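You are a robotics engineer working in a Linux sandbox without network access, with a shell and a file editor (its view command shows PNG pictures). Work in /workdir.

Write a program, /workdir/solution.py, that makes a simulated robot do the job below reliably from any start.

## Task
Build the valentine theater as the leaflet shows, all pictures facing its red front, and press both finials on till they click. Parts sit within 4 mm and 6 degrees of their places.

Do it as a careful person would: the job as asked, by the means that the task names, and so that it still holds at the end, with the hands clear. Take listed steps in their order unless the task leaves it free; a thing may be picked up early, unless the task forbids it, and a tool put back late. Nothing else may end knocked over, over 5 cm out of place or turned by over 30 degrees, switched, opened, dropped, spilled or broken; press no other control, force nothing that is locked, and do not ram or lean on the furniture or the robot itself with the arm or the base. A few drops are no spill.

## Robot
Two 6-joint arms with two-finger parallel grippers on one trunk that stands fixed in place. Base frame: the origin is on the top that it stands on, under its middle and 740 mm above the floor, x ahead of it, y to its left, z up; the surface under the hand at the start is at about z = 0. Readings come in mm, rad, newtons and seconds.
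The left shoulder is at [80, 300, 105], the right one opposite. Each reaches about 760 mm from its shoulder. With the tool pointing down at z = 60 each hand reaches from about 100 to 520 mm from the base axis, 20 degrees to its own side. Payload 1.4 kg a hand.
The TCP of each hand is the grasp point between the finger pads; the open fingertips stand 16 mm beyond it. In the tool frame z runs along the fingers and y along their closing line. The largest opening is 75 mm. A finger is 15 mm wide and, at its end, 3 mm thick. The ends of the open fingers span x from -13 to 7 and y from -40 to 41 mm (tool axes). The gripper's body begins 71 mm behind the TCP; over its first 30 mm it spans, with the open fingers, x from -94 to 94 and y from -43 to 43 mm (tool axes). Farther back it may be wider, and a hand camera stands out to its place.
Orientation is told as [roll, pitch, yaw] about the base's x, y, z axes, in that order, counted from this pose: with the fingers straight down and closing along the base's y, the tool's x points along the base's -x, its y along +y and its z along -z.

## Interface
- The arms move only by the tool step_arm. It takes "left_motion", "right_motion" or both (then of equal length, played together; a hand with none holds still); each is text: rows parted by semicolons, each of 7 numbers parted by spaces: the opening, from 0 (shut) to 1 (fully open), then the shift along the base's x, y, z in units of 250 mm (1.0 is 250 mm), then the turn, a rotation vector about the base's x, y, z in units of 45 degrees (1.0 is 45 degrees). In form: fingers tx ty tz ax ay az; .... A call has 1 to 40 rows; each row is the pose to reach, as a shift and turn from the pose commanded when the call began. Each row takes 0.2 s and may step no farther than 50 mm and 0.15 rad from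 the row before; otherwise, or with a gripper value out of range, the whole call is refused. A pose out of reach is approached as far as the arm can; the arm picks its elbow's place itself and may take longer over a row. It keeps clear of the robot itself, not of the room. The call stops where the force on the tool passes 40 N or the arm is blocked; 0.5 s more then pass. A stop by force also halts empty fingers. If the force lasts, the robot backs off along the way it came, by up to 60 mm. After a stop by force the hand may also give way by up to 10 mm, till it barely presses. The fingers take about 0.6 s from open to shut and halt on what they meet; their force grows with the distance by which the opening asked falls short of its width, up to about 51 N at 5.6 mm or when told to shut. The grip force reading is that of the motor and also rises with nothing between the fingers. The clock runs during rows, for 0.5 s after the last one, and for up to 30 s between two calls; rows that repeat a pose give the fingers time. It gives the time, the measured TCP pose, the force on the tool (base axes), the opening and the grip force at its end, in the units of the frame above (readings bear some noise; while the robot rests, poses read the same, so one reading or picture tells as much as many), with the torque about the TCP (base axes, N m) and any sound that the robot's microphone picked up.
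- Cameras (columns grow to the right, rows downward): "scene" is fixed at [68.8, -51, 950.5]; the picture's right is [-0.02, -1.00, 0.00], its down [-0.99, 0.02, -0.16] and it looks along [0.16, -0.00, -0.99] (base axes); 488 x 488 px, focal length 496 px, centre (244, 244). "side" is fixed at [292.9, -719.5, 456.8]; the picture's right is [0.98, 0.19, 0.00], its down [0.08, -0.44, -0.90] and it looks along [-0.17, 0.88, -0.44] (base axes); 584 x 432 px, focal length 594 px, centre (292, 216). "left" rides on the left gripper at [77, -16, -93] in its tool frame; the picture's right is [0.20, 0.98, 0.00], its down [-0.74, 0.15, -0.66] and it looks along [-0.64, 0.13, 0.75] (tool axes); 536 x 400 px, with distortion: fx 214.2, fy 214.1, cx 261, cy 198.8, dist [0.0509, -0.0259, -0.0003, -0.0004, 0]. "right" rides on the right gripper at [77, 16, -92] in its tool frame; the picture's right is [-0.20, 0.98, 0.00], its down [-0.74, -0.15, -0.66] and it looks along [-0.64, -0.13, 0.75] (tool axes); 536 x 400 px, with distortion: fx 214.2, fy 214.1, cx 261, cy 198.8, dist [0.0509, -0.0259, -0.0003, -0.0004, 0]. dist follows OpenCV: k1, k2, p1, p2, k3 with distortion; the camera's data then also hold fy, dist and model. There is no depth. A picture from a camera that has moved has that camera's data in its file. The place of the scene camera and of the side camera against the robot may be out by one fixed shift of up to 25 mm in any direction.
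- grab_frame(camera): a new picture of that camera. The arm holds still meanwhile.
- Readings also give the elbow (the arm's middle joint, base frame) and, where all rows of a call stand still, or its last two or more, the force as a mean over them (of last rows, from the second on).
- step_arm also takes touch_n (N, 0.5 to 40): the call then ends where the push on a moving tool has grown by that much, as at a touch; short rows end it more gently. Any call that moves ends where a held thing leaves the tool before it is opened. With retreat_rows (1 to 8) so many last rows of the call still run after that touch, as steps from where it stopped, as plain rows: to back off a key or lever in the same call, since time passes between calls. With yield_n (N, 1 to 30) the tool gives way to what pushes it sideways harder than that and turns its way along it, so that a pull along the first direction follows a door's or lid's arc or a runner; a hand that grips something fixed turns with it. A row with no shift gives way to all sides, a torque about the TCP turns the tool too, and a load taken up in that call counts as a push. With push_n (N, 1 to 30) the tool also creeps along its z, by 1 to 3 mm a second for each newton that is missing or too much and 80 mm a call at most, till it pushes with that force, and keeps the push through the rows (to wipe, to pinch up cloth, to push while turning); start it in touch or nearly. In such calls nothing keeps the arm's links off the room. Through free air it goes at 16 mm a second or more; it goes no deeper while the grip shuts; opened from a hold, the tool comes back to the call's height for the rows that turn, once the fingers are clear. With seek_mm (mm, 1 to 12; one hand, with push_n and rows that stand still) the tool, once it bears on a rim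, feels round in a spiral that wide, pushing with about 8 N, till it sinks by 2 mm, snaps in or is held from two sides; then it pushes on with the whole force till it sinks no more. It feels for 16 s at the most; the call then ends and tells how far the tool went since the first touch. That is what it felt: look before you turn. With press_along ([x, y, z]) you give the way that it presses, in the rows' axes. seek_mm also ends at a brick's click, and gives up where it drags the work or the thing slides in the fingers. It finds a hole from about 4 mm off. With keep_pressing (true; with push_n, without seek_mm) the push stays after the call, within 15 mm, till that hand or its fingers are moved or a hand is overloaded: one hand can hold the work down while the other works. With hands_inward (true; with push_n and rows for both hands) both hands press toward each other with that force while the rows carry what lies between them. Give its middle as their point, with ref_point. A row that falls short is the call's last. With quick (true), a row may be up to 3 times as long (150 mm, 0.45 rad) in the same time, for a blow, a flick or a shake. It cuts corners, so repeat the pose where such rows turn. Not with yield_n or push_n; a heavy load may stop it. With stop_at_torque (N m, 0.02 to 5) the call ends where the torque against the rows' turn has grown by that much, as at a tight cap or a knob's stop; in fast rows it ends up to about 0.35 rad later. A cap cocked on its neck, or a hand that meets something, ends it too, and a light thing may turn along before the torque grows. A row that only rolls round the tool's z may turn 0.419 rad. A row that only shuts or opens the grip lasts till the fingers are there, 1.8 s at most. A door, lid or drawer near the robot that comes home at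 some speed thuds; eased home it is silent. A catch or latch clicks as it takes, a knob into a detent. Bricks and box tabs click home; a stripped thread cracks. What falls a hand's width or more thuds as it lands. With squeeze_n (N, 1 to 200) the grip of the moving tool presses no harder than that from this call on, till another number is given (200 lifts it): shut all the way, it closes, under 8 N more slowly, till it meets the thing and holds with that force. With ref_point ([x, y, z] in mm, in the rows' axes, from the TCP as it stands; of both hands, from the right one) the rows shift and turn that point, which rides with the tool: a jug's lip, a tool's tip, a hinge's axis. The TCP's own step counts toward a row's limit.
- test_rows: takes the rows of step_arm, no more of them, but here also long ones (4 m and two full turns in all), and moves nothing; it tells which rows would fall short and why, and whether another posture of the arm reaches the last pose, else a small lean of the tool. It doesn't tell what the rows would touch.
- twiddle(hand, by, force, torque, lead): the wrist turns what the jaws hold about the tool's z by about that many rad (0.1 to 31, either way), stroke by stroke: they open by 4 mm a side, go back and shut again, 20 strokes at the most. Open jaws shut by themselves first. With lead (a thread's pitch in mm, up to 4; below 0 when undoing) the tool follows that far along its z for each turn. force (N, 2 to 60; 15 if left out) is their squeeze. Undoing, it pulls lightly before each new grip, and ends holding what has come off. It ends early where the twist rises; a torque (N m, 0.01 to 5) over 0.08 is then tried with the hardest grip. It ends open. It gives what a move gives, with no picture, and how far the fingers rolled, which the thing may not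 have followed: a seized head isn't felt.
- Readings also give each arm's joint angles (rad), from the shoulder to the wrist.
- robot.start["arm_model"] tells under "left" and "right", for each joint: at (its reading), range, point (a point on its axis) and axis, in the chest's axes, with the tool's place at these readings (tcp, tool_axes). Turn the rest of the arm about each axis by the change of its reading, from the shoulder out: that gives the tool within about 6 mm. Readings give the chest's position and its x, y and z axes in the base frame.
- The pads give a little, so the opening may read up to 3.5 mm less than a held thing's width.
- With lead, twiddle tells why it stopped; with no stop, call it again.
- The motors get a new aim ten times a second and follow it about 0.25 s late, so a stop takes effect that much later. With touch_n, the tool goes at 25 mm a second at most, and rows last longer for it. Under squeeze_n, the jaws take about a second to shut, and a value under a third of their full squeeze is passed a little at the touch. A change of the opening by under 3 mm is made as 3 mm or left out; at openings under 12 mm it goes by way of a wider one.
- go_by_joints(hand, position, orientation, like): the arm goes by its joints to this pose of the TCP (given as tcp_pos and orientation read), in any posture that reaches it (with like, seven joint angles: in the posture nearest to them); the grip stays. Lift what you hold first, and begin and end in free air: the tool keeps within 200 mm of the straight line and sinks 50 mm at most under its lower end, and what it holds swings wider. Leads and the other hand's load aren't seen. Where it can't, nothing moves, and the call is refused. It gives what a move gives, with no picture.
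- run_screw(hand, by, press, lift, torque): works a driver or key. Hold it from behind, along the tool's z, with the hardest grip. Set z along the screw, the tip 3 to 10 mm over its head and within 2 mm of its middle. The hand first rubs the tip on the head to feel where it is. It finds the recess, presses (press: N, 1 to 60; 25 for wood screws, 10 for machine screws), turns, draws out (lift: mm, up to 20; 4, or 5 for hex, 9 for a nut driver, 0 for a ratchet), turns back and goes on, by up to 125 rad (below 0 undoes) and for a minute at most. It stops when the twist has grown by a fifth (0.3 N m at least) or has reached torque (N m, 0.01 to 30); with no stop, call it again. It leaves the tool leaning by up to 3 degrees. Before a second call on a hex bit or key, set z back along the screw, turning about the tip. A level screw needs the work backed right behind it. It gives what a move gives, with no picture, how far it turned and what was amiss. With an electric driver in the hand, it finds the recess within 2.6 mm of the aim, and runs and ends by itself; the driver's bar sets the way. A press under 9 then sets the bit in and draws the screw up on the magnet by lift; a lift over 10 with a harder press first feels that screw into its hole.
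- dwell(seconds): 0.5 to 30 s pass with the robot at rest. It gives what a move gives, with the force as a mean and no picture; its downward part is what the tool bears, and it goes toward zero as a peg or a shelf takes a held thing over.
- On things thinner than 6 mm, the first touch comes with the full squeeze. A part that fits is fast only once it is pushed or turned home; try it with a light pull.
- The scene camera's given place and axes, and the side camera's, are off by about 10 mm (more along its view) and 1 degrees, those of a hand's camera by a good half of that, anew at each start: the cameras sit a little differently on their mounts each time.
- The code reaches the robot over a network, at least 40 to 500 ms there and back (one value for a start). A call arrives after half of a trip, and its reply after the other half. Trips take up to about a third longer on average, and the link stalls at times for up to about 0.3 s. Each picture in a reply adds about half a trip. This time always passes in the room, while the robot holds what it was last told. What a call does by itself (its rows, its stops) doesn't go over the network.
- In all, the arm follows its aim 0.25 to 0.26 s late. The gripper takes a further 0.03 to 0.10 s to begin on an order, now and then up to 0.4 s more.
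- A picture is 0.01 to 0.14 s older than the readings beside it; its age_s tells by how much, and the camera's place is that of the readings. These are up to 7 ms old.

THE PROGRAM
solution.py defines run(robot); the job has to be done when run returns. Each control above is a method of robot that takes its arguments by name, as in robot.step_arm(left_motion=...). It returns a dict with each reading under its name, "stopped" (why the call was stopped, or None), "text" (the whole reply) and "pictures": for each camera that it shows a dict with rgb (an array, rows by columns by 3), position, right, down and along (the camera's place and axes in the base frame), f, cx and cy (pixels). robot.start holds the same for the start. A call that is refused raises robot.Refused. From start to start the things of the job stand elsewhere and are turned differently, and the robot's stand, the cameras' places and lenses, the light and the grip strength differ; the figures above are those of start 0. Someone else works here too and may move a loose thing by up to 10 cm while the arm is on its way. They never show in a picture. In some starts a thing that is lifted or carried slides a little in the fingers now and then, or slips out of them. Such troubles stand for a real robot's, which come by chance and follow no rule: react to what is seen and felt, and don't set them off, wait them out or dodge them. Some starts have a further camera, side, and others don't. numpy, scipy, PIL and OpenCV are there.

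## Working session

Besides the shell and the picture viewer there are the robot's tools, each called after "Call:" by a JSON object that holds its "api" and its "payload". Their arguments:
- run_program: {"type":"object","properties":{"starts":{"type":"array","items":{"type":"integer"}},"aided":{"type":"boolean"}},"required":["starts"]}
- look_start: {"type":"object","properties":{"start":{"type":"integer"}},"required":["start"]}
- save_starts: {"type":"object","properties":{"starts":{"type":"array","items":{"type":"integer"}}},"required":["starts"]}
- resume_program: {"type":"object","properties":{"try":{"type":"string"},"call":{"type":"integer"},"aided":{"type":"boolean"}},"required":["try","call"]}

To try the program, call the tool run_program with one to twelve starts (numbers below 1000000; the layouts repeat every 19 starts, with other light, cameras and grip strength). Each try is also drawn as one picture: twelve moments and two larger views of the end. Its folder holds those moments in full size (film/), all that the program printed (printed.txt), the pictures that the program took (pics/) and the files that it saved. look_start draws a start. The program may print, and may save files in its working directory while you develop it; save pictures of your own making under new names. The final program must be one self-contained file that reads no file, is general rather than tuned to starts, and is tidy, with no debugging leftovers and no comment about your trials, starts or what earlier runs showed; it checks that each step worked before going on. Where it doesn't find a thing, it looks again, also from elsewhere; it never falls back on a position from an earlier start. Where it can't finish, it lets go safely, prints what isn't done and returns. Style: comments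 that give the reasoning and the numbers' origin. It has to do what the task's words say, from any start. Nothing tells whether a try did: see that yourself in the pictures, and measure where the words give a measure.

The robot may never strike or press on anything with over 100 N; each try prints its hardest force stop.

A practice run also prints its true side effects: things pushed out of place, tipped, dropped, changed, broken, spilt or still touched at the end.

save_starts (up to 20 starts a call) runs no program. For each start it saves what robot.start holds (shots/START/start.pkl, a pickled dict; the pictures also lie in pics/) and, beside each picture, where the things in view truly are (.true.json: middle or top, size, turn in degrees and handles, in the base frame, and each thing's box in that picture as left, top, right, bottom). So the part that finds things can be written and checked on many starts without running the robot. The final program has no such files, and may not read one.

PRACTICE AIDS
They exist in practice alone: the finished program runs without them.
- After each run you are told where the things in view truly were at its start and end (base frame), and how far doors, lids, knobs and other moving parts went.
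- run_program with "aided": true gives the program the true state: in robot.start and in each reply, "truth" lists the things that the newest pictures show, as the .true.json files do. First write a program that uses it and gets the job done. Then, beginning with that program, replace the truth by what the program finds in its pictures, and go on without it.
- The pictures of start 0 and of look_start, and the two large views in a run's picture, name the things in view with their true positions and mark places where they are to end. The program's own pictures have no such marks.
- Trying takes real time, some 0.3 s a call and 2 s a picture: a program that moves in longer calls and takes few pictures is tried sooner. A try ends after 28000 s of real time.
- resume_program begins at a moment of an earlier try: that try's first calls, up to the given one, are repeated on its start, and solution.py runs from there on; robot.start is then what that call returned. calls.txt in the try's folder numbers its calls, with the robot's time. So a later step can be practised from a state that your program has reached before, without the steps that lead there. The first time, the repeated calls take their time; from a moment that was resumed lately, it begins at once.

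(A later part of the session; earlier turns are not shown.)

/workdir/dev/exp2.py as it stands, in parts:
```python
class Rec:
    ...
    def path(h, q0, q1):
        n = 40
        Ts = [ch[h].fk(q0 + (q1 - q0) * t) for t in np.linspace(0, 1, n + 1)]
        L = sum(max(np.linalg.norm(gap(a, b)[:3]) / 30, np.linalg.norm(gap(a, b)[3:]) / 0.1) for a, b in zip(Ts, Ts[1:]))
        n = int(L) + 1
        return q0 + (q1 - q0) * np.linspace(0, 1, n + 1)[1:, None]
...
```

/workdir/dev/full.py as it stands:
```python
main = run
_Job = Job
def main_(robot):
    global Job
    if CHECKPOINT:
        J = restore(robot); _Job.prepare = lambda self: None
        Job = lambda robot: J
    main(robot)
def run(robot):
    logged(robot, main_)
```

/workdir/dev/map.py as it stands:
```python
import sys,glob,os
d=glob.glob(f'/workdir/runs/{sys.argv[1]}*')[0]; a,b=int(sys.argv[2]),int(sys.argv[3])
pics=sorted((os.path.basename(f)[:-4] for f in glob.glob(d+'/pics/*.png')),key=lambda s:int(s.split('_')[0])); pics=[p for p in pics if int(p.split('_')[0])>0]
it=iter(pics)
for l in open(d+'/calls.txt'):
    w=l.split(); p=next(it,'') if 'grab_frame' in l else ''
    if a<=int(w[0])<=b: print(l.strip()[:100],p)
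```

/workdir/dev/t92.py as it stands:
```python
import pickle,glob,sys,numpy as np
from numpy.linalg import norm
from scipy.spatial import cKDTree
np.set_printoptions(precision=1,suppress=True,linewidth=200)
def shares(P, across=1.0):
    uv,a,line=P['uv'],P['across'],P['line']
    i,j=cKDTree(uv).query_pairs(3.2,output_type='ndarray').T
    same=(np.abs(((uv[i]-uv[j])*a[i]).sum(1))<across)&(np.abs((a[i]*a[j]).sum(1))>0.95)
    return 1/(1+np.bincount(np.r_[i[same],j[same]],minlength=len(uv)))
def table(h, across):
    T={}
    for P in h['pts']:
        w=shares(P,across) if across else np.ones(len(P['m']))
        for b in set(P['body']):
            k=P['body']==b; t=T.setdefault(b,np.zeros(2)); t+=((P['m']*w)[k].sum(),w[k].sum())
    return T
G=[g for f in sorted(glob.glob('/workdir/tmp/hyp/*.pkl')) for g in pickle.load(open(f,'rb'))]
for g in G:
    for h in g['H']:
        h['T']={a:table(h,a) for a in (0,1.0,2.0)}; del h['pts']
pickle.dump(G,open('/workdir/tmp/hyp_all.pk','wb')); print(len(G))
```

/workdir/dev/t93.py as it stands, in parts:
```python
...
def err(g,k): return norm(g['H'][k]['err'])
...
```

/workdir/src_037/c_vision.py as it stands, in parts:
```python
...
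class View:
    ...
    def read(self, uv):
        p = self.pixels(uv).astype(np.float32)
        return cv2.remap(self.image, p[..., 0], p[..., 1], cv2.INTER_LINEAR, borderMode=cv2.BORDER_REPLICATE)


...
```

View /workdir/runs/037_start165/film.png

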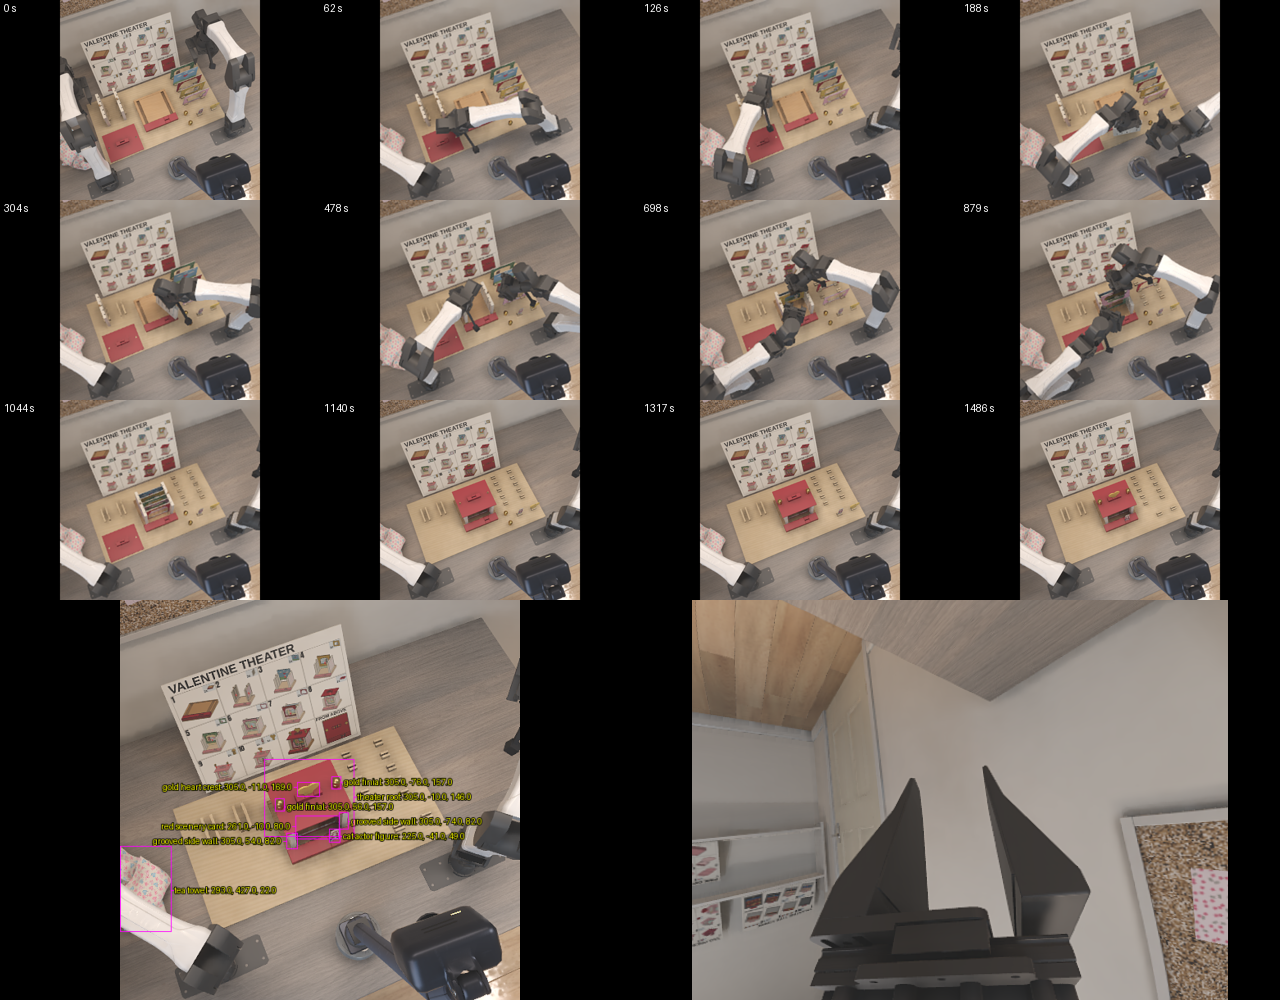

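View /workdir/runs/037_start156/film.png

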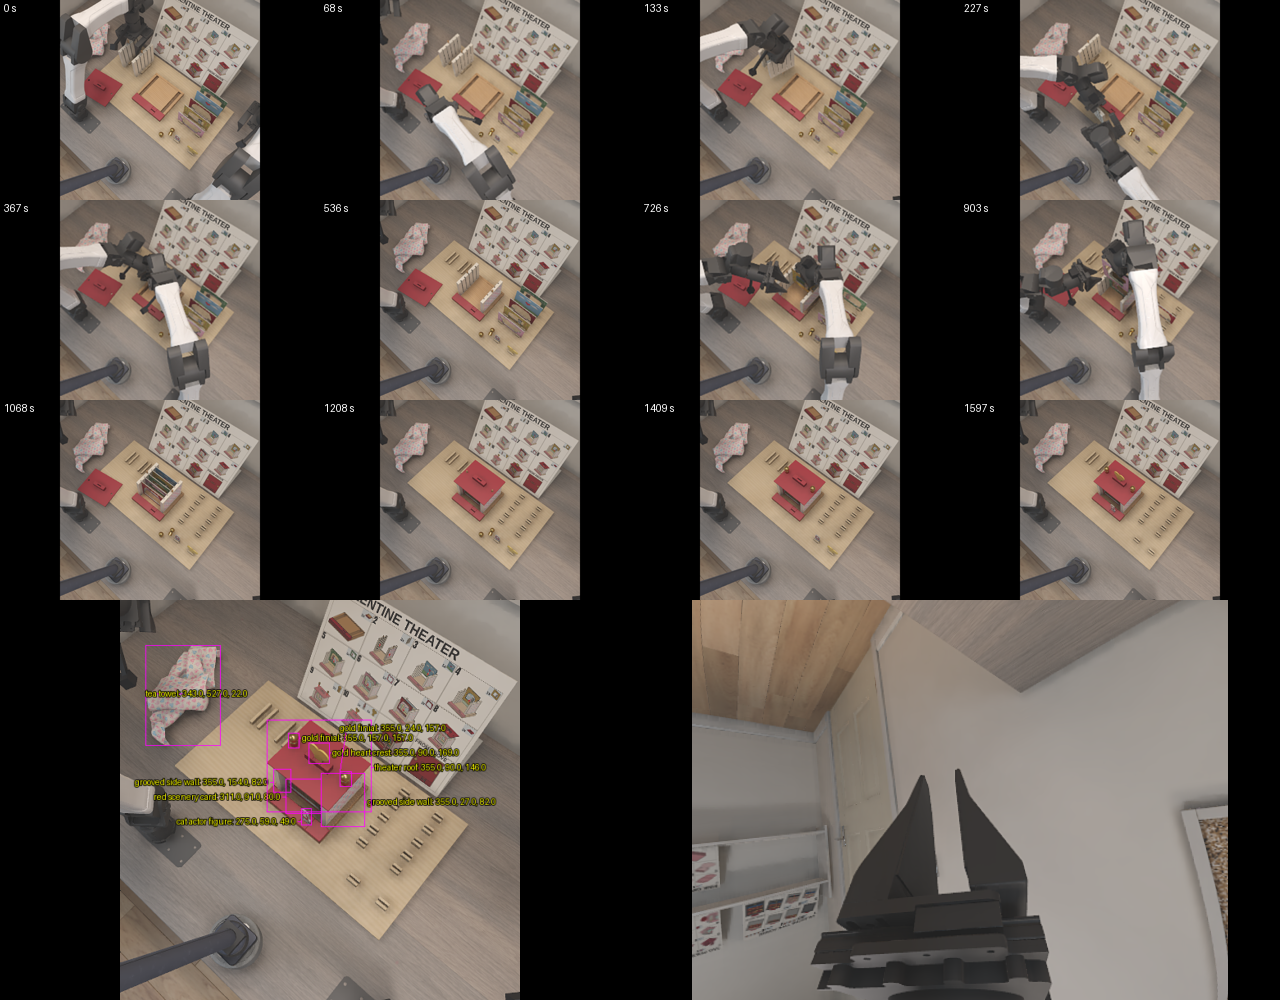

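```bash
cd /workdir; export OMP_NUM_THREADS=1; python3 - <<'E'
import cv2,glob,os,numpy as np
a=cv2.imread('runs/037_start165/film/08_1044s.png'); print(a.shape)
h,w=a.shape[:2]; c=a[int(h*.33):int(h*.70),int(w*.30):int(w*.67)]
c=cv2.resize(c,(700,700),interpolation=cv2.INTER_CUBIC)
P=sorted(glob.glob('runs/037_start165/pics/*.png'),key=lambda s:int(os.path.basename(s).split('_')[0]))
print([os.path.basename(p) for p in P[-24:]])
hand=[p for p in P if 'scene' not in p][-22:-8]
ims=[cv2.resize(cv2.imread(p)[::-1,::-1],(402,300)) for p in hand[::2][:6]]
g=np.vstack([np.hstack(ims[:2]),np.hstack(ims[2:4])]); g=np.vstack([g,np.zeros((100,804,3),np.uint8)])
cv2.imwrite('tmp/a.png',np.hstack([c,g]))
E
python3 dev/map.py 037_start156 1 900 | awk '/grab_frame/ {printf "%s:%s:%s ", $1, $2, $NF}' | fold -w 220; echo; grep -v "step_arm$\|grab_frame$" runs/037_start156/calls.txt | head; cat runs/037_start156/printed.txt
```

```text
(400, 640, 3)
['691_left.png', '692_right.png', '717_left.png', '718_right.png', '721_scene.png', '724_right.png', '726_right.png', '730_right.png', '733_left.png', '734_right.png', '741_left.png', '742_right.png', '761_left.png', '762_right.png', '766_scene.png', '770_left.png', '773_left.png', '777_left.png', '780_left.png', '781_right.png', '788_left.png', '789_right.png', '809_left.png', '810_right.png']
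5:13.9:007_left 8:21.6:011_left 11:31.3:015_left 15:43.5:020_left 19:56.7:026_right 22:67.8:030_right 25:76.2:034_right 28:87.0:038_right 30:95.3:041_scene 33:105.7:045_left 37:110.2:049_left 41:116.3:054_left 43:122.1:0
57_left 45:127.5:059_left 47:132.9:062_left 49:139.1:064_left 51:145.0:067_left 53:150.7:069_left 55:156.4:072_left 57:162.2:074_left 59:167.6:077_left 61:172.3:079_left 63:177.7:082_left 65:182.8:084_left 67:188.1:087_l
eft 69:200.8:090_left 70:201.3:091_right 80:218.9:102_left 81:219.3:103_right 90:235.9:113_left 91:236.4:114_right 95:255.2:119_scene 99:269.6:124_right 102:273.0:127_right 106:278.7:131_right 108:283.4:133_right 110:288
.1:136_right 112:293.0:138_right 114:297.8:140_right 116:302.7:142_right 118:307.7:145_right 120:313.3:147_right 122:318.3:149_right 124:323.4:151_right 126:328.4:154_right 128:334.0:156_right 130:345.9:159_left 131:346.
4:160_right 134:357.3:163_left 135:357.7:164_right 160:393.6:191_left 161:394.0:192_right 164:410.0:196_scene 167:419.3:199_left 169:421.5:201_left 173:427.2:205_left 175:431.8:207_left 177:436.8:210_left 179:441.3:212_l
eft 181:446.4:214_left 183:451.7:216_left 185:465.9:219_left 186:466.4:220_right 190:481.8:224_left 191:482.2:225_right 214:520.5:249_left 215:520.9:250_right 218:535.8:254_scene 221:548.1:257_right 224:551.9:260_right 2
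28:558.5:264_right 232:579.7:269_left 233:580.1:270_right 240:589.5:277_left 241:589.9:278_right 278:633.6:317_left 279:634.1:318_right 282:650.8:321_scene 285:663.1:324_right 288:666.9:327_right 293:674.6:332_right 296:
689.8:336_left 297:690.2:337_right 305:699.1:345_left 306:699.5:346_right 340:739.6:381_left 341:740.0:382_right 344:755.1:385_scene 347:767.3:388_right 351:771.9:392_right 356:779.6:397_right 359:793.1:400_left 360:793.
6:401_right 368:802.2:410_left 369:802.6:411_right 405:843.9:448_left 406:844.4:449_right 409:857.9:452_scene 412:869.5:455_right 416:874.1:459_right 421:881.5:464_right 424:900.0:467_left 425:900.4:468_right 432:908.3:4
76_left 433:908.8:477_right 469:951.1:514_left 470:951.5:515_right 473:964.8:518_scene 476:976.7:521_right 479:980.4:524_right 483:986.9:528_right 487:1003.9:532_left 488:1004.4:533_right 495:1012.5:540_left 496:1013.0:5
41_right 531:1054.2:577_left 532:1054.7:578_right 535:1067.8:581_scene 539:1084.2:585_right 543:1088.2:589_right 550:1097.7:596_left 551:1098.1:597_right 552:1098.5:598_scene 555:1112.8:601_scene 559:1130.1:605_right 562
:1133.2:608_right 566:1139.1:612_right 570:1159.4:616_left 571:1159.8:617_right 577:1169.4:623_left 578:1169.9:624_right 599:1194.6:646_left 600:1195.0:647_right 603:1208.1:650_scene 607:1224.4:654_left 611:1229.2:658_le
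ft 615:1235.4:662_left 619:1257.5:666_left 620:1258.0:667_right 627:1265.3:674_left 628:1265.8:675_right 653:1297.0:701_left 654:1297.5:702_right 658:1316.7:706_scene 662:1330.6:710_left 666:1335.2:714_left 673:1343.9:72
1_left 676:1358.7:724_left 677:1359.1:725_right 684:1366.7:732_left 685:1367.2:733_right 708:1395.4:757_left 709:1395.8:758_right 712:1409.2:761_scene 716:1422.7:765_left 719:1426.7:768_left 725:1436.3:774_left 728:1451.
1:777_left 729:1451.5:778_right 736:1461.4:785_left 737:1461.9:786_right 746:1474.0:795_left 747:1474.5:796_right 766:1498.4:816_left 767:1498.8:817_right 770:1515.3:820_scene 773:1525.9:823_right 777:1530.5:827_right 78
1:1536.8:831_right 784:1551.6:834_left 785:1552.0:835_right 792:1559.9:842_left 793:1560.3:843_right 813:1583.4:863_left 814:1583.9:864_right 
Setback: a part slipped out of the right hand.
The theater is built.
```

View /workdir/tmp/a.png

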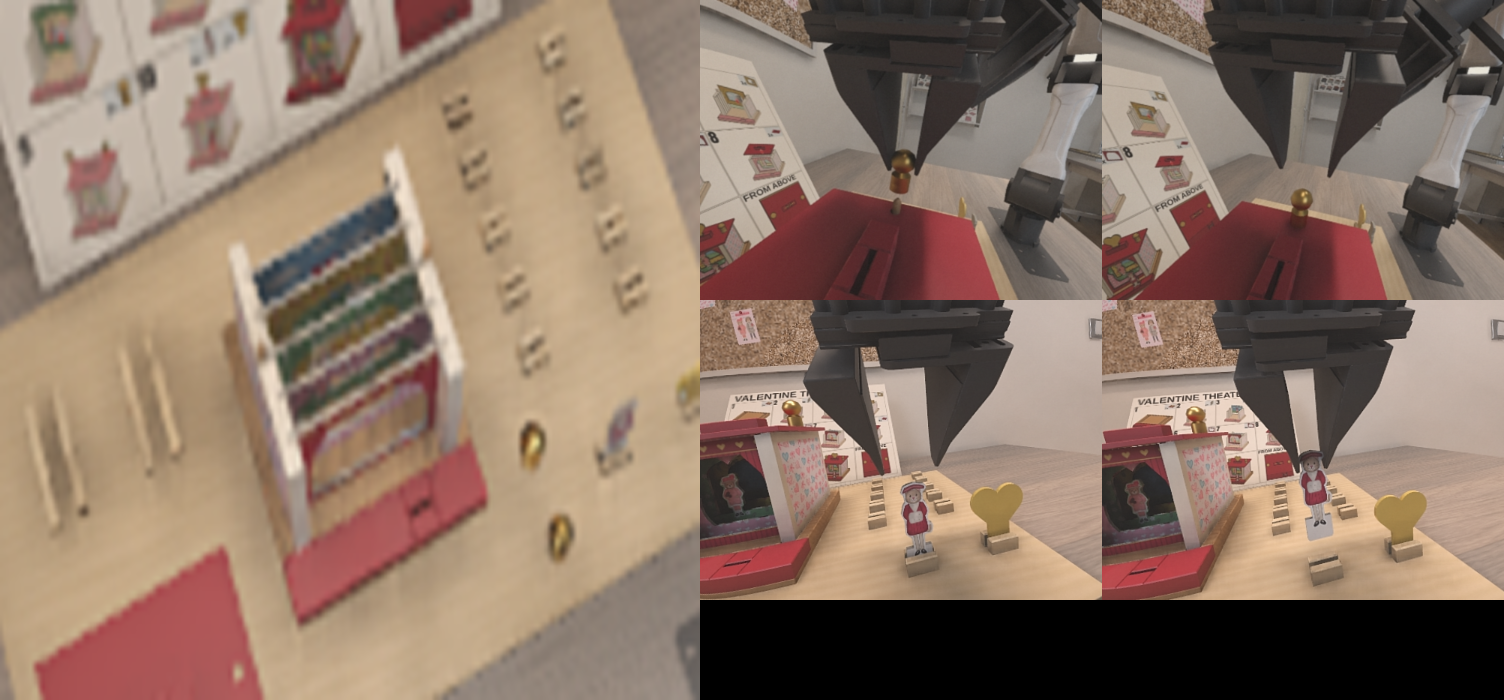

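```bash
cd /workdir; export OMP_NUM_THREADS=1; for s in 160 162; do python3 dev/map.py 037_start$s 28 125 | awk '/grab_frame/ {printf "%s:%s ", $1, $NF}' | fold -w 220; echo; done; python3 - <<'E'
import cv2,numpy as np
def im(s,n):
    a=cv2.imread(f'runs/037_start{s}/pics/{n}.png'); a=a if 'scene' in n else a[::-1,::-1]
    a=cv2.resize(np.ascontiguousarray(a),(536,400)); cv2.putText(a,f'{s} {n}',(4,18),0,0.6,(0,255,255),2); return a
r=[im(156,n) for n in ('581_scene','589_right','597_right','601_scene','608_right','612_right')]
cv2.imwrite('tmp/a.png',np.vstack([np.hstack(r[:3]),np.hstack(r[3:])]))
E
```

```text
29:040_scene 33:045_right 39:052_right 43:057_right 45:060_right 47:062_right 49:065_right 51:067_right 53:070_right 55:072_right 57:075_right 59:077_right 61:080_right 63:082_right 65:085_right 67:088_left 68:089_right 
78:100_left 79:101_right 88:111_left 89:112_right 92:116_scene 96:121_left 100:125_left 107:132_left 109:135_left 111:137_left 113:139_left 115:141_left 117:144_left 119:146_left 121:148_left 123:150_left 125:153_left 
29:040_scene 32:044_left 34:046_left 38:051_left 40:054_left 42:056_left 44:059_left 46:061_left 48:064_left 50:066_left 52:069_left 54:071_left 56:074_left 58:076_left 60:079_left 62:081_left 64:084_left 65:085_right 75
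:096_left 76:097_right 86:109_left 87:110_right 91:115_scene 94:119_right 97:122_right 101:126_right 103:129_right 105:131_right 107:133_right 109:136_right 111:138_right 113:140_right 115:143_right 117:145_right 119:147
_right 121:150_right 123:152_right 125:154_right 
```

View /workdir/tmp/a.png

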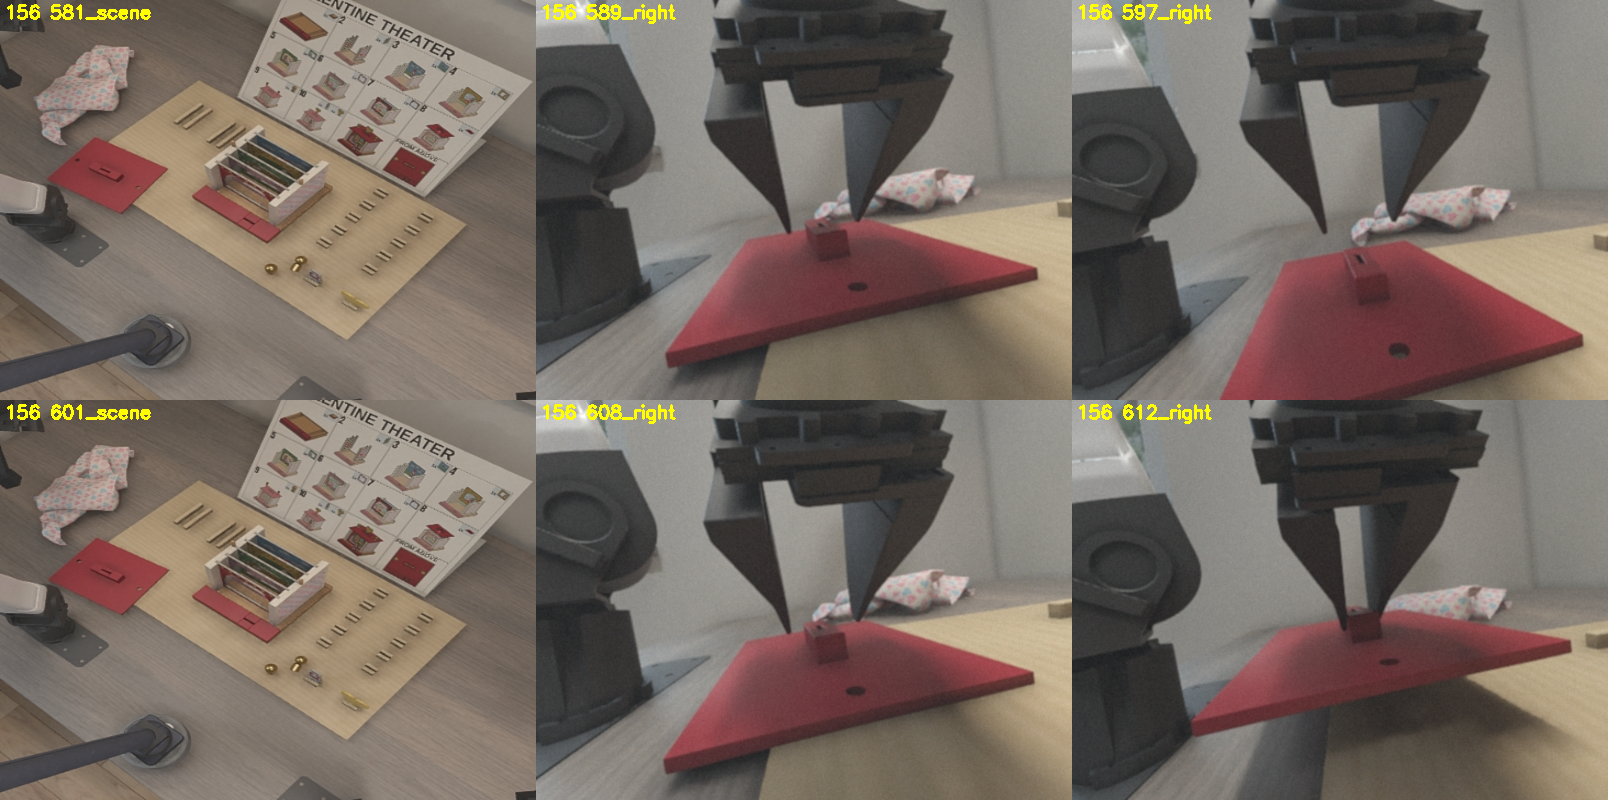

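```bash
cd /workdir; export OMP_NUM_THREADS=1; python3 - <<'E'
import cv2,numpy as np
def im(s,n):
    a=cv2.imread(f'runs/037_start{s}/pics/{n}.png'); a=a if 'scene' in n else a[::-1,::-1]
    a=cv2.resize(np.ascontiguousarray(a[:, 130:420]),(290,400)); cv2.putText(a,f'{s} {n}',(4,18),0,0.6,(0,255,255),2); return a
r=[im(160,f'{n:03d}_right') for n in (57,60,62,65,67,85)]+[im(162,f'{n:03d}_left') for n in (51,54,56,59,61,81)]
cv2.imwrite('tmp/a.png',np.vstack([np.hstack(r[:6]),np.hstack(r[6:])]))
E
sed -n 1,140p solution.py
```

```text
"""Builds the valentine theater.

The arms' readings are off by millimetres and degrees, and the parts fit with about 0.4 mm to a side.  So all
is measured by eye: a model of the kit is laid over the edges in every picture, and one Kalman filter learns
from that where the parts are and how each arm errs.  What is left over is found by feel.

Lengths are in mm.  Places are told in the board's frame: the origin on the table under the board's middle,
x from the red front toward the leaflet, y to the left, z up.  A part's own frame has its origin in the middle
of its foot, and the board's axes when it stands with its picture to the front.
"""
import contextlib
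import copy
import functools
import itertools
import math

import cv2
import numpy as np
from scipy.ndimage import gaussian_filter1d, minimum_filter
from scipy.optimize import linprog
from scipy.spatial import ConvexHull, cKDTree
from scipy.spatial.transform import Rotation

# ---------------------------------------------------------------- poses
# A pose is a 4 x 4 matrix; a twist is a shift and a rotation vector, six numbers.

DEG = math.pi / 180
DOWN = np.diag([-1.0, 1.0, -1.0])  # the tool's axes with the fingers straight down


def rot(vector):
    return cv2.Rodrigues(np.asarray(vector, float))[0]


def rx(degrees):
    return rot([degrees * DEG, 0, 0])


def ry(degrees):
    return rot([0, degrees * DEG, 0])


def rz(degrees):
    return rot([0, 0, degrees * DEG])


def pose(R=None, at=(0, 0, 0)):
    T = np.eye(4)
    if R is not None:
        T[:3, :3] = R
    T[:3, 3] = at
    return T


def shift(x, y, z):
    return pose(None, (x, y, z))


def inv(T):
    return pose(T[:3, :3].T, -T[:3, :3].T @ T[:3, 3])


def apply(T, points):
    return np.asarray(points, float) @ T[:3, :3].T + T[:3, 3]


def nudge(T, twist):
    """T shifted, and turned about its own origin."""
    return pose(rot(twist[3:]) @ T[:3, :3], T[:3, 3] + twist[:3])


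def gap(A, B):
    """The twist that nudges B onto A."""
    return np.r_[A[:3, 3] - B[:3, 3], Rotation.from_matrix(A[:3, :3] @ B[:3, :3].T).as_rotvec()]


def carry(arm):
    """Turns a twist about one point into the twist about a second point, which lies at arm from the first."""
    M = np.eye(6)
    M[:3, 3:] = [[0, arm[2], -arm[1]], [-arm[2], 0, arm[0]], [arm[1], -arm[0], 0]]
    return M


def both(R):
    """Turns a twist's two halves by R."""
    return np.kron(np.eye(2), R)


def spread(mm, degrees):
    """The covariance of a twist with these standard deviations (one for all axes, or three)."""
    return np.diag(np.r_[np.ones(3) * mm, np.ones(3) * degrees * DEG] ** 2)


def heading(T):
    return math.atan2(T[1, 0], T[0, 0]) / DEG


def norm(vector):
    return float(np.linalg.norm(vector))


# ---------------------------------------------------------------- the kit and the hand
# Sizes were measured by fitting these shapes to many close views.  Colours need only be about right: they
# tell which way an edge's contrast goes.

COLOURS = dict(table=(158, 147, 130), room=(165, 158, 143), paper=(210, 201, 180), black=(80, 77, 73),
               board=(196, 172, 132), holder=(178, 155, 118), stage=(200, 160, 114), slot=(122, 94, 70),
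               red=(172, 77, 78), hole=(85, 58, 54), wall=(248, 229, 196), hearts=(227, 199, 186),
               groove=(95, 86, 75), peg=(215, 160, 100), gold=(165, 127, 65), heart=(227, 193, 112),
               rim=(200, 188, 170), back=(175, 150, 122), pink=(235, 188, 180), yellow=(215, 188, 105),
               curtain=(155, 72, 74), blue=(150, 190, 212), green=(112, 143, 108),
               cat=(218, 202, 185), cut=(160, 148, 132), dress=(172, 80, 90))


class Solid:
    """The convex hull of some points.  Without a colour it only hides what is behind it.  Of a smooth one
    just the outline shows.  xp='red' paints the face that looks along +x, yn='red' the one along -y."""

    def __init__(self, points, colour, smooth=False, edges=True, **faces):
        self.points = np.array(points, float)
        hull = ConvexHull(self.points)
        _, first, face = np.unique(np.round(hull.equations, 4) + 0.0, axis=0, return_index=True, return_inverse=True)
        self.normals, self.offsets = hull.equations[first, :3], hull.equations[first, 3]
        self.smooth, self.painted = smooth, colour is not None
        self.colours = np.tile(np.array(COLOURS[colour or 'black'], float), (len(first), 1))
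        for (axis, sign), paint in faces.items():
            self.colours[self.normals[:, 'xyz'.index(axis)] * (1 if sign == 'p' else -1) > 0.9] = COLOURS[paint]
        face = face.ravel()
        found = [(*np.delete(corners, k), face[i], face[j]) for i, corners in enumerate(hull.simplices)
                 for k, j in enumerate(hull.neighbors[i]) if face[i] < face[j]]
        self.edges = np.array(found if edges and self.painted else [], int).reshape(-1, 4)  # 2 points, 2 faces


def box(xs, ys, zs, colour, **more):
    return Solid([(x, y, z) for x in xs for y in ys for z in zs], colour, **more)


def lathe(profile, colour, x=0, y=0, sides=16):
    """An upright round solid from (radius, height) pairs."""
    turns = np.arange(sides) * 2 * math.pi / sides
```

View /workdir/tmp/a.png

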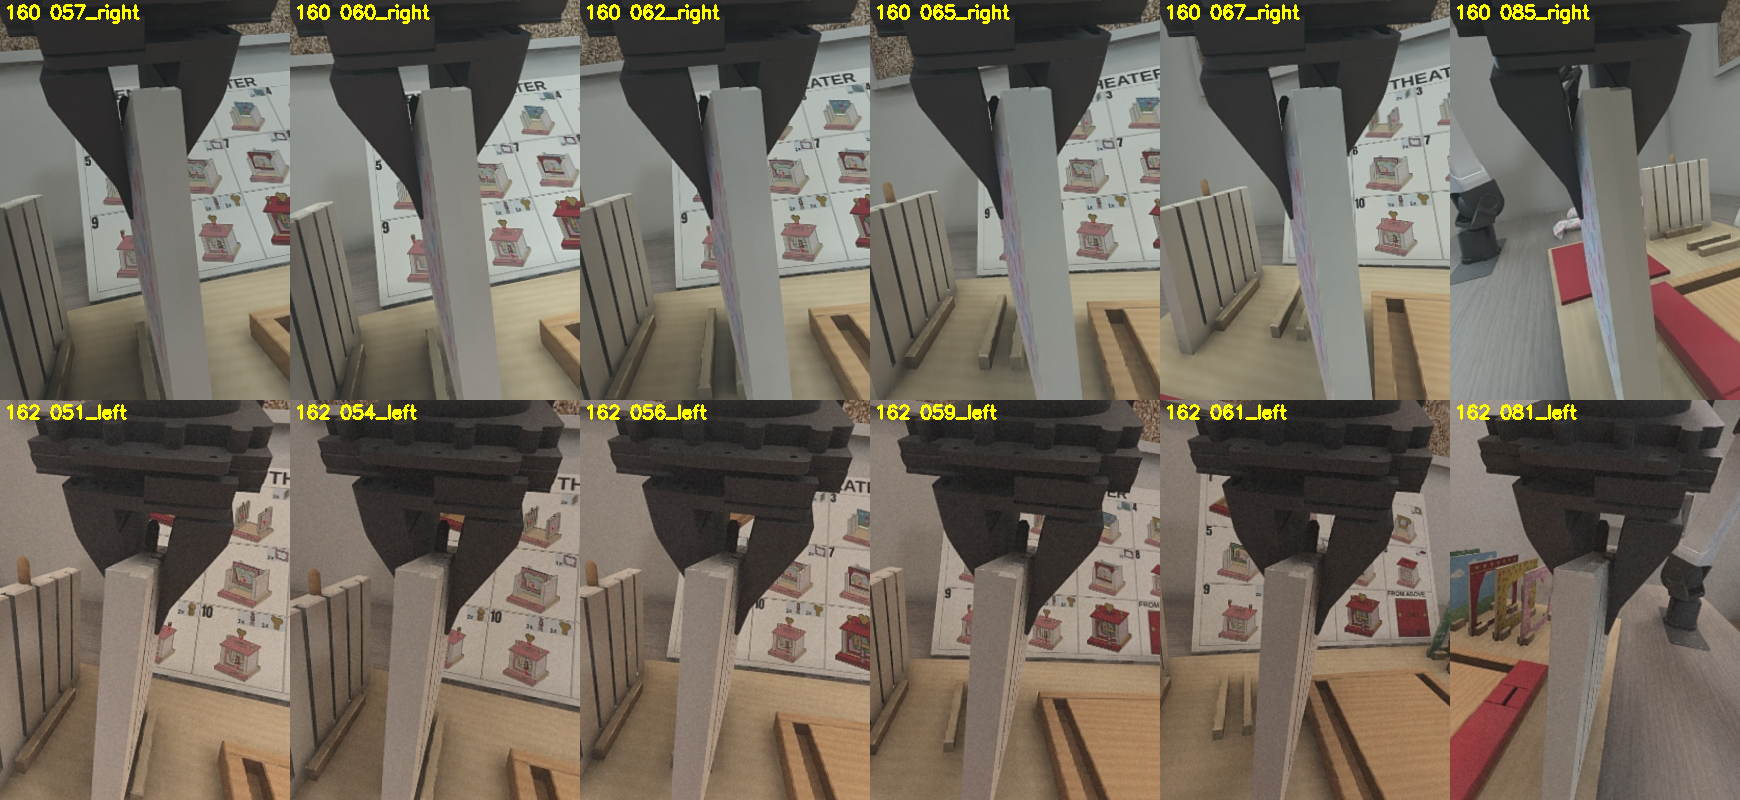

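```bash
cd /workdir; cat dev/walls.py; python3 dev/build.py dev/harness.py dev/full.py dev/walls.py; wc -l solution.py
```

```text
STEPS = STEPS[:2]
CAP = 420
2264 solution.py
```

Call:
{"api": "run_program", "payload": {"starts": [160,162], "aided": true}}

```text
start 160: the program ran to its end; ended at 493 s after 226 calls; force stops 0; side effects: none; picture: runs/038_start160/film.png
truly, at the start (base frame, mm): grooved side wall middle [417.0, 90.0, 76.0], turned -90.0 degrees; grooved side wall middle [417.0, 170.0, 76.0], turned -90.0 degrees; red scenery card middle [393.0, -255.0, 60.0], turned -90.0 degrees; pink scenery card middle [317.0, -255.0, 60.0], turned -90.0 degrees; green scenery card middle [469.0, -255.0, 60.0], turned -90.0 degrees; yellow scenery card middle [355.0, -255.0, 60.0], turned -90.0 degrees; blue scenery card middle [434.0, -255.0, 60.0], turned -90.0 degrees; theater roof middle [257.0, 140.0, 17.0], turned -90.0 degrees; gold heart crest middle [245.0, -322.0, 35.0], turned -90.0 degrees; cat actor figure middle [245.0, -248.0, 43.0], turned -90.0 degrees; gold finial middle [272.0, -202.0, 16.0], turned 134.0 degrees; gold finial middle [218.0, -185.0, 23.0], turned -90.0 degrees; tea towel middle [343.0, 377.0, 22.0], its own corners [[479.0, 391.0, 1.0], [359.0, 439.0, 1.0], [216.0, 293.0, 1.0], [323.0, 430.0, 30.0]], 20% lying open; theater stage middle [343.0, -60.0, 16.0], turned -90.0 degrees; theater board middle [345.0, -60.0, 10.0], turned -90.0 degrees; theater leaflet middle [610.0, -60.0, 133.0], turned -90.0 degrees
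truly, at the end (base frame, mm): grooved side wall middle [355.0, -124.0, 82.0], turned 90.0 degrees; grooved side wall middle [355.0, 3.0, 82.0], turned -90.0 degrees; red scenery card middle [393.0, -255.0, 60.0], turned -90.0 degrees; pink scenery card middle [317.0, -255.0, 60.0], turned -90.0 degrees; green scenery card middle [469.0, -255.0, 60.0], turned -90.0 degrees; yellow scenery card middle [355.0, -255.0, 60.0], turned -90.0 degrees; blue scenery card middle [434.0, -255.0, 60.0], turned -90.0 degrees; theater roof middle [257.0, 140.0, 17.0], turned -90.0 degrees; gold heart crest middle [245.0, -322.0, 35.0], turned -90.0 degrees; cat actor figure middle [245.0, -248.0, 43.0], turned -90.0 degrees; gold finial middle [272.0, -202.0, 16.0], turned 134.0 degrees; gold finial middle [218.0, -185.0, 23.0], turned -90.0 degrees; tea towel middle [343.0, 377.0, 22.0], its own corners [[479.0, 391.0, 1.0], [359.0, 439.0, 1.0], [216.0, 293.0, 1.0], [323.0, 430.0, 30.0]], 20% lying open
The theater is built.

start 162: the program ran to its end; ended at 522 s after 216 calls; force stops 0; side effects: none; picture: runs/038_start162/film.png
truly, at the start (base frame, mm): grooved side wall middle [417.0, 190.0, 76.0], turned -90.0 degrees; grooved side wall middle [417.0, 270.0, 76.0], turned -90.0 degrees; red scenery card middle [393.0, -155.0, 60.0], turned -90.0 degrees; pink scenery card middle [317.0, -155.0, 60.0], turned -90.0 degrees; green scenery card middle [469.0, -155.0, 60.0], turned -90.0 degrees; yellow scenery card middle [355.0, -155.0, 60.0], turned -90.0 degrees; blue scenery card middle [434.0, -155.0, 60.0], turned -90.0 degrees; theater roof middle [257.0, 240.0, 17.0], turned -90.0 degrees; gold heart crest middle [245.0, -222.0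, 35.0], turned -90.0 degrees; cat actor figure middle [245.0, -148.0, 43.0], turned -90.0 degrees; gold finial middle [259.0, -106.0, 16.0], turned -107.0 degrees; gold finial middle [218.0, -85.0, 23.0], turned -90.0 degrees; tea towel middle [343.0, 477.0, 22.0], its own corners [[479.0, 491.0, 1.0], [359.0, 539.0, 1.0], [216.0, 393.0, 1.0], [323.0, 530.0, 30.0]], 20% lying open; theater stage middle [343.0, 40.0, 16.0], turned -90.0 degrees; theater board middle [345.0, 40.0, 10.0], turned -90.0 degrees; theater leaflet middle [612.0, 39.0, 133.0], turned -90.0 degrees
truly, at the end (base frame, mm): grooved side wall middle [355.0, -24.0, 82.0], turned 90.0 degrees; grooved side wall middle [355.0, 103.0, 82.0], turned -90.0 degrees; red scenery card middle [392.0, -155.0, 60.0], turned -90.0 degrees; pink scenery card middle [317.0, -155.0, 60.0], turned -90.0 degrees; green scenery card middle [469.0, -155.0, 60.0], turned -90.0 degrees; yellow scenery card middle [354.0, -155.0, 60.0], turned -90.0 degrees; blue scenery card middle [434.0, -155.0, 60.0], turned -90.0 degrees; theater roof middle [257.0, 240.0, 17.0], turned -90.0 degrees; gold heart crest middle [245.0, -222.0, 35.0], turned -90.0 degrees; cat actor figure middle [245.0, -148.0, 43.0], turned -90.0 degrees; gold finial middle [259.0, -106.0, 16.0], turned -107.0 degrees; gold finial middle [218.0, -85.0, 23.0], turned -90.0 degrees; tea towel middle [343.0, 477.0, 22.0], its own corners [[479.0, 491.0, 1.0], [359.0, 539.0, 1.0], [216.0, 393.0, 1.0], [323.0, 530.0, 30.0]], 20% lying open
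The theater is built.
```

```bash
cd /workdir; cp tmp/final_037.py solution.py; cmp solution.py runs/037_start156/solution.py && echo "tested final restored"; for s in 160 162; do echo "== $s"; grep -E "PLAN|WIDE|STRAY|lifted|ferried|check|trouble" runs/038_start$s/said.txt | cut -c1-150 | head -32; done
```

```text
tested final restored
== 160
[29] PLAN wall_a right hd0 t40 at(0, 0, 84) 0 False (array([-126.49,   22.54]), 83) (3.37, 1)
[46] lifted 22 [  0.5 115. ] [ 0.53 -1.05  0.28  0.46  0.35 -0.3 ] 12.4
[48] ferried [  0.49 113.  ] [ 0.02 -0.02  0.07 -0.02  0.09  0.05] 12.4
[50] ferried [  0.46 111.  ] [ 0.13  0.07  0.11 -0.06  0.16  0.11] 12.4
[52] ferried [  0.44 110.  ] [ 0.1   0.11  0.17 -0.09  0.13  0.11] 12.4
[54] ferried [  0.32 110.  ] [ 0.23  0.16  0.02 -0.14  0.27  0.12] 12.4
[56] ferried [  0.27 117.  ] [ 0.27  0.25 -0.01 -0.17  0.33  0.19] 12.4
[58] ferried [  0.2 123. ] [ 0.24  0.32  0.05 -0.2   0.31  0.24] 12.4
[60] ferried [  0.27 118.  ] [ 0.32  0.48  0.   -0.28  0.36  0.31] 12.4
[62] ferried [  0.33 115.  ] [ 0.37  0.58  0.02 -0.32  0.38  0.37] 12.4
[64] ferried [  0.33 119.  ] [ 0.35  0.65  0.07 -0.36  0.38  0.39] 12.4
[66] ferried [  0.32 106.  ] [ 0.29  0.72  0.11 -0.41  0.38  0.4 ] 12.4
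[68] ferried [  0.3 103. ] [ 0.32  0.77  0.1  -0.45  0.4   0.41] 12.4
[72] check [  0.25 178.  ] moved [-0.91 -0.03  0.25 -0.05 -0.35 -0.08] since taken [-0.06 -0.31  0.63]
[83] check [  0.24 175.  ] moved [-0.06  0.07 -0.   -0.03 -0.07  0.05] since taken [-0.12 -0.24  0.62]
[95] PLAN wall_a left hd180 t40 at(0, 0, 84) 0 False None 3.36
[105] lifted 10 [ 0.19 92.  ] [-0.01  0.45  0.68  0.04 -0.49  0.35] 12.4
[107] ferried [ 0.19 89.  ] [-0.04  0.06  0.07 -0.04 -0.1   0.  ] 12.4
[109] ferried [  0.27 111.  ] [-0.17 -0.    0.15 -0.02 -0.21 -0.03] 12.4
[111] WIDE wall_a 9 [  0.33 115.  ] [ 0.54 75.87] [ 1.54 -4.11 -2.17 -2.22 -0.88 -0.18]
[111] ferried [ 0.54 75.87] [-2.31  0.93  4.65 -0.33 -2.68  0.47] 12.4
[113] ferried [ 0.53 75.  ] [-0.55  0.19  3.43 -0.32 -2.64  0.11] 12.4
[115] ferried [ 0.53 79.  ] [ 0.46 -0.17  2.77 -0.33 -2.58 -0.07] 12.4
[117] ferried [ 0.53 78.  ] [ 0.73 -0.18  2.63 -0.36 -2.53 -0.11] 12.4
[119] ferried [ 0.44 80.  ] [ 0.77 -0.15  2.66 -0.39 -2.51 -0.13] 12.4
[121] ferried [ 0.41 80.  ] [ 0.83 -0.13  2.68 -0.41 -2.45 -0.14] 12.4
[123] WIDE wall_a 9 [ 0.31 82.  ] [  0.41 116.  ] [-1.86  1.29 -2.9   1.28  2.4  -0.33]
[123] WIDE wall_a 12 [ 0.31 82.  ] [  0.43 117.  ] [ 0.56 -0.33 -0.13  0.04  0.2  -0.04]
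[123] ferried [  0.43 117.  ] [ 4.04 -0.01  4.01  0.04  0.5  -0.07] 12.4
[125] ferried [  0.42 117.  ] [ 3.86  0.02  4.18  0.06  0.52 -0.08] 12.4
[127] ferried [  0.54 116.  ] [ 3.94  0.04  4.17  0.06  0.59 -0.08] 12.4
[129] ferried [  0.56 116.  ] [ 3.99  0.01  4.16  0.07  0.62 -0.11] 12.4
== 162
[29] PLAN wall_a left hd0 t30 at(0, 0, 84) 0 False (array([-141.57,   -6.64]), -90) (3.38, 3)
[38] WIDE wall_a 14 [  0.3 120. ] [  0.47 113.  ] [  0.81  -0.1  -20.3   -0.15  -0.86   0.1 ]
[38] lifted 22 [  0.47 113.  ] [10.62 -0.21 18.88  0.22 -0.48 -0.01] 12.5
[40] ferried [ 0.5  96.33] [ 0.01  0.1   0.01 -0.06 -0.   -0.03] 12.5
[42] ferried [  0.46 111.33] [-0.46  0.08  0.3  -0.03 -0.15  0.  ] 12.5
[44] ferried [  0.49 101.33] [-0.64  0.15  0.46 -0.05 -0.2   0.03] 12.5
[46] ferried [  0.41 122.33] [-1.06  0.25  0.74 -0.09 -0.33  0.05] 12.5
[48] ferried [  0.44 121.33] [-0.99  0.28  0.76 -0.11 -0.28  0.03] 12.5
[50] ferried [  0.43 126.  ] [-1.25  0.33  0.8  -0.14 -0.37  0.03] 12.5
[52] ferried [  0.48 122.  ] [-1.38  0.39  0.89 -0.16 -0.42  0.04] 12.5
[54] ferried [  0.51 130.  ] [-1.46  0.37  0.98 -0.14 -0.44  0.05] 12.5
[56] ferried [  0.52 126.  ] [-1.51  0.32  0.98 -0.11 -0.46  0.06] 12.5
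[58] ferried [  0.49 114.  ] [-1.42  0.33  0.92 -0.11 -0.42  0.08] 12.5
[60] ferried [  0.5 115. ] [-1.29  0.38  0.93 -0.14 -0.37  0.07] 12.5
[62] ferried [ 0.48 92.  ] [-1.2   0.42  1.01 -0.18 -0.31  0.05] 12.5
[65] check [  0.7  260.33] moved [ 0.69 -0.19 -0.3   0.07  0.31 -0.08] since taken [10.11  0.02 19.59]
[76] check [  0.68 260.33] moved [ 0.27 -0.1  -0.06  0.05  0.17 -0.01] since taken [10.38 -0.09 19.53]
[90] PLAN wall_a right hd180 t30 at(0, 0, 84) 0 False None 3.38
[99] lifted 14 [ 0.38 82.  ] [-0.07  1.22  0.01 -0.47 -0.05  0.66] 12.5
[101] ferried [ 0.44 71.33] [ 0.09 -0.08 -0.1   0.06 -0.09  0.04] 12.5
[103] ferried [ 0.45 76.  ] [ 0.3   0.01 -0.25  0.03 -0.06  0.04] 12.5
[105] ferried [ 0.41 79.  ] [ 0.44  0.03 -0.37  0.01 -0.02  0.02] 12.5
[107] ferried [ 0.38 95.83] [ 0.54 -0.1  -0.44  0.09  0.   -0.  ] 12.5
[109] ferried [  0.34 113.  ] [ 0.56 -0.17 -0.47  0.13  0.   -0.01] 12.5
[111] ferried [  0.35 115.67] [ 0.65 -0.37 -0.49  0.19  0.03 -0.14] 12.5
[113] ferried [  0.33 120.67] [ 0.71 -0.45 -0.47  0.19  0.03 -0.24] 12.5
[115] ferried [  0.36 128.08] [ 0.75 -0.54 -0.52  0.2   0.02 -0.3 ] 12.5
[117] ferried [  0.31 127.33] [ 0.81 -0.56 -0.52  0.2   0.04 -0.31] 12.5
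[119] ferried [  0.28 126.33] [ 0.79 -0.48 -0.55  0.17  0.01 -0.26] 12.5
[121] ferried [  0.19 109.  ] [ 0.72 -0.39 -0.67  0.14  0.03 -0.23] 12.5
[123] ferried [  0.17 109.  ] [ 1.   -0.29 -0.74  0.08  0.24 -0.23] 12.5
[126] WIDE wall_a 8 [  0.57 383.42] [  0.6  423.95] [ 0.48 -0.13 -2.42 -0.07 -0.27 -0.12]
```

```bash
cd /workdir; export OMP_NUM_THREADS=1; python3 dev/t91.py 038_start160 038_start162; cat > dev/t98.py <<'E'
# how near wrong far-off guesses come to winning in one-camera looks at a held wall, and how clearly right ones win
exec(open('/workdir/dev/t93.py').read().split("if __name__")[0])
def gains(g,a=1.0):
    near=g['H'][0]['T'][a]; S=lambda T,names,c: sum(T[n][0]-c*T[n][1] for n in names if n in T)
    return [S(h['T'][a],h['names'],0.29)-max(0,S(near,h['names'],0.25)) for h in g['H']]
def fit(g,k): t=g['H'][k]['T'][1.0].get(g['part'],(0,1e-9)); return '%.2f/%3.0f'%(t[0]/t[1],t[1])
W,R=[],[]
for g in G:
    if not (g['part'].startswith('wall') and g['held'] and len(g['cams'])==1): continue
    x=gains(g); n=len(x)
    if err(g,0)<2.5:
        ks=[k for k in range(1,n) if err(g,k)>6]
        if ks: k=max(ks,key=lambda k:x[k]); W.append((x[k],g['run'],g['n'],fit(g,0),fit(g,k),g['H'][k]['err']))
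    elif err(g,0)>6:
        ks=[k for k in range(1,n) if err(g,k)<3]
        if ks: k=max(ks,key=lambda k:x[k]); R.append((x[k],g['run'],g['n'],fit(g,0),fit(g,k),round(err(g,0),1)))
print('wrong',len(W)); [print('  %.1f'%w[0],*w[1:]) for w in sorted(W,key=lambda w:-w[0])[:10]]
print('right',len(R)); [print('  %.1f'%w[0],*w[1:]) for w in sorted(R,key=lambda w:w[0])]
E
python3 dev/t92.py; python3 dev/t98.py
```

```text
038_start160 48
038_start162 47
2314
wrong 835
  5.6 038_start160 62 0.32/114 0.48/ 70 [ 0.1  0.7 -8.6]
  0.6 036_start149 61 0.28/102 0.36/ 58 [ 1.1  1.2 -6.6]
  -4.5 035_start137 163 0.40/111 0.41/ 99 [ 0.6 -0.  -6.2]
  -4.7 038_start160 64 0.34/116 0.33/124 [ 0.4  1.  -6.4]
  -4.8 036_start153 110 0.31/ 76 0.29/ 87 [1.8 6.3 0.1]
  -6.9 038_start160 66 0.32/106 0.29/112 [-0.4 -0.3 -6.5]
  -7.3 036_start146 57 0.26/108 0.23/110 [-0.1  0.5 -7.4]
  -7.5 036_start146 49 0.45/110 0.42/115 [ 1.6 -0.6 -7.1]
  -8.1 036_start146 53 0.35/107 0.31/115 [ 0.2  0.2 -7.9]
  -8.5 038_start160 56 0.25/115 0.21/106 [  0.9   0.1 -14.3]
right 24
  2.1 038_start160 109 0.27/111 0.33/111 6.1
  3.1 036_start154 189 0.46/147 0.54/138 6.8
  6.0 034_start33 112 0.31/143 0.38/161 10.5
  7.1 034_start88 135 0.05/161 0.36/108 26.4
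  11.0 035_start137 43 0.38/150 0.48/163 38.1
  11.2 035_start58 413 0.52/139 0.62/148 10.3
  11.5 034_start58 40 0.48/147 0.58/153 14.8
  11.8 035_start58 134 0.47/148 0.58/152 14.4
  12.7 035_start137 179 0.32/135 0.46/131 18.0
  15.0 035_start140 47 0.30/160 0.45/144 38.6
  16.1 038_start162 38 0.29/113 0.50/ 98 21.3
  18.4 035_start127 57 0.30/198 0.44/190 19.2
  18.6 035_start140 232 0.42/164 0.61/147 16.4
  18.9 034_start88 133 0.05/132 0.41/161 19.4
  20.6 035_start58 223 0.25/183 0.43/144 18.6
  21.6 035_start132 40 0.50/230 0.63/227 22.9
  22.0 035_start58 359 0.28/173 0.44/178 39.2
  23.4 034_start33 62 0.44/224 0.61/205 18.9
  24.3 034_start88 58 0.39/208 0.56/196 19.2
  25.4 035_start58 217 0.36/193 0.55/182 20.2
  28.5 034_start33 242 0.29/174 0.51/165 36.3
  32.0 034_start58 131 0.10/188 0.47/178 18.8
  37.7 035_start58 64 0.20/177 0.53/155 38.3
  45.3 034_start33 182 0.08/164 0.54/178 39.1
```

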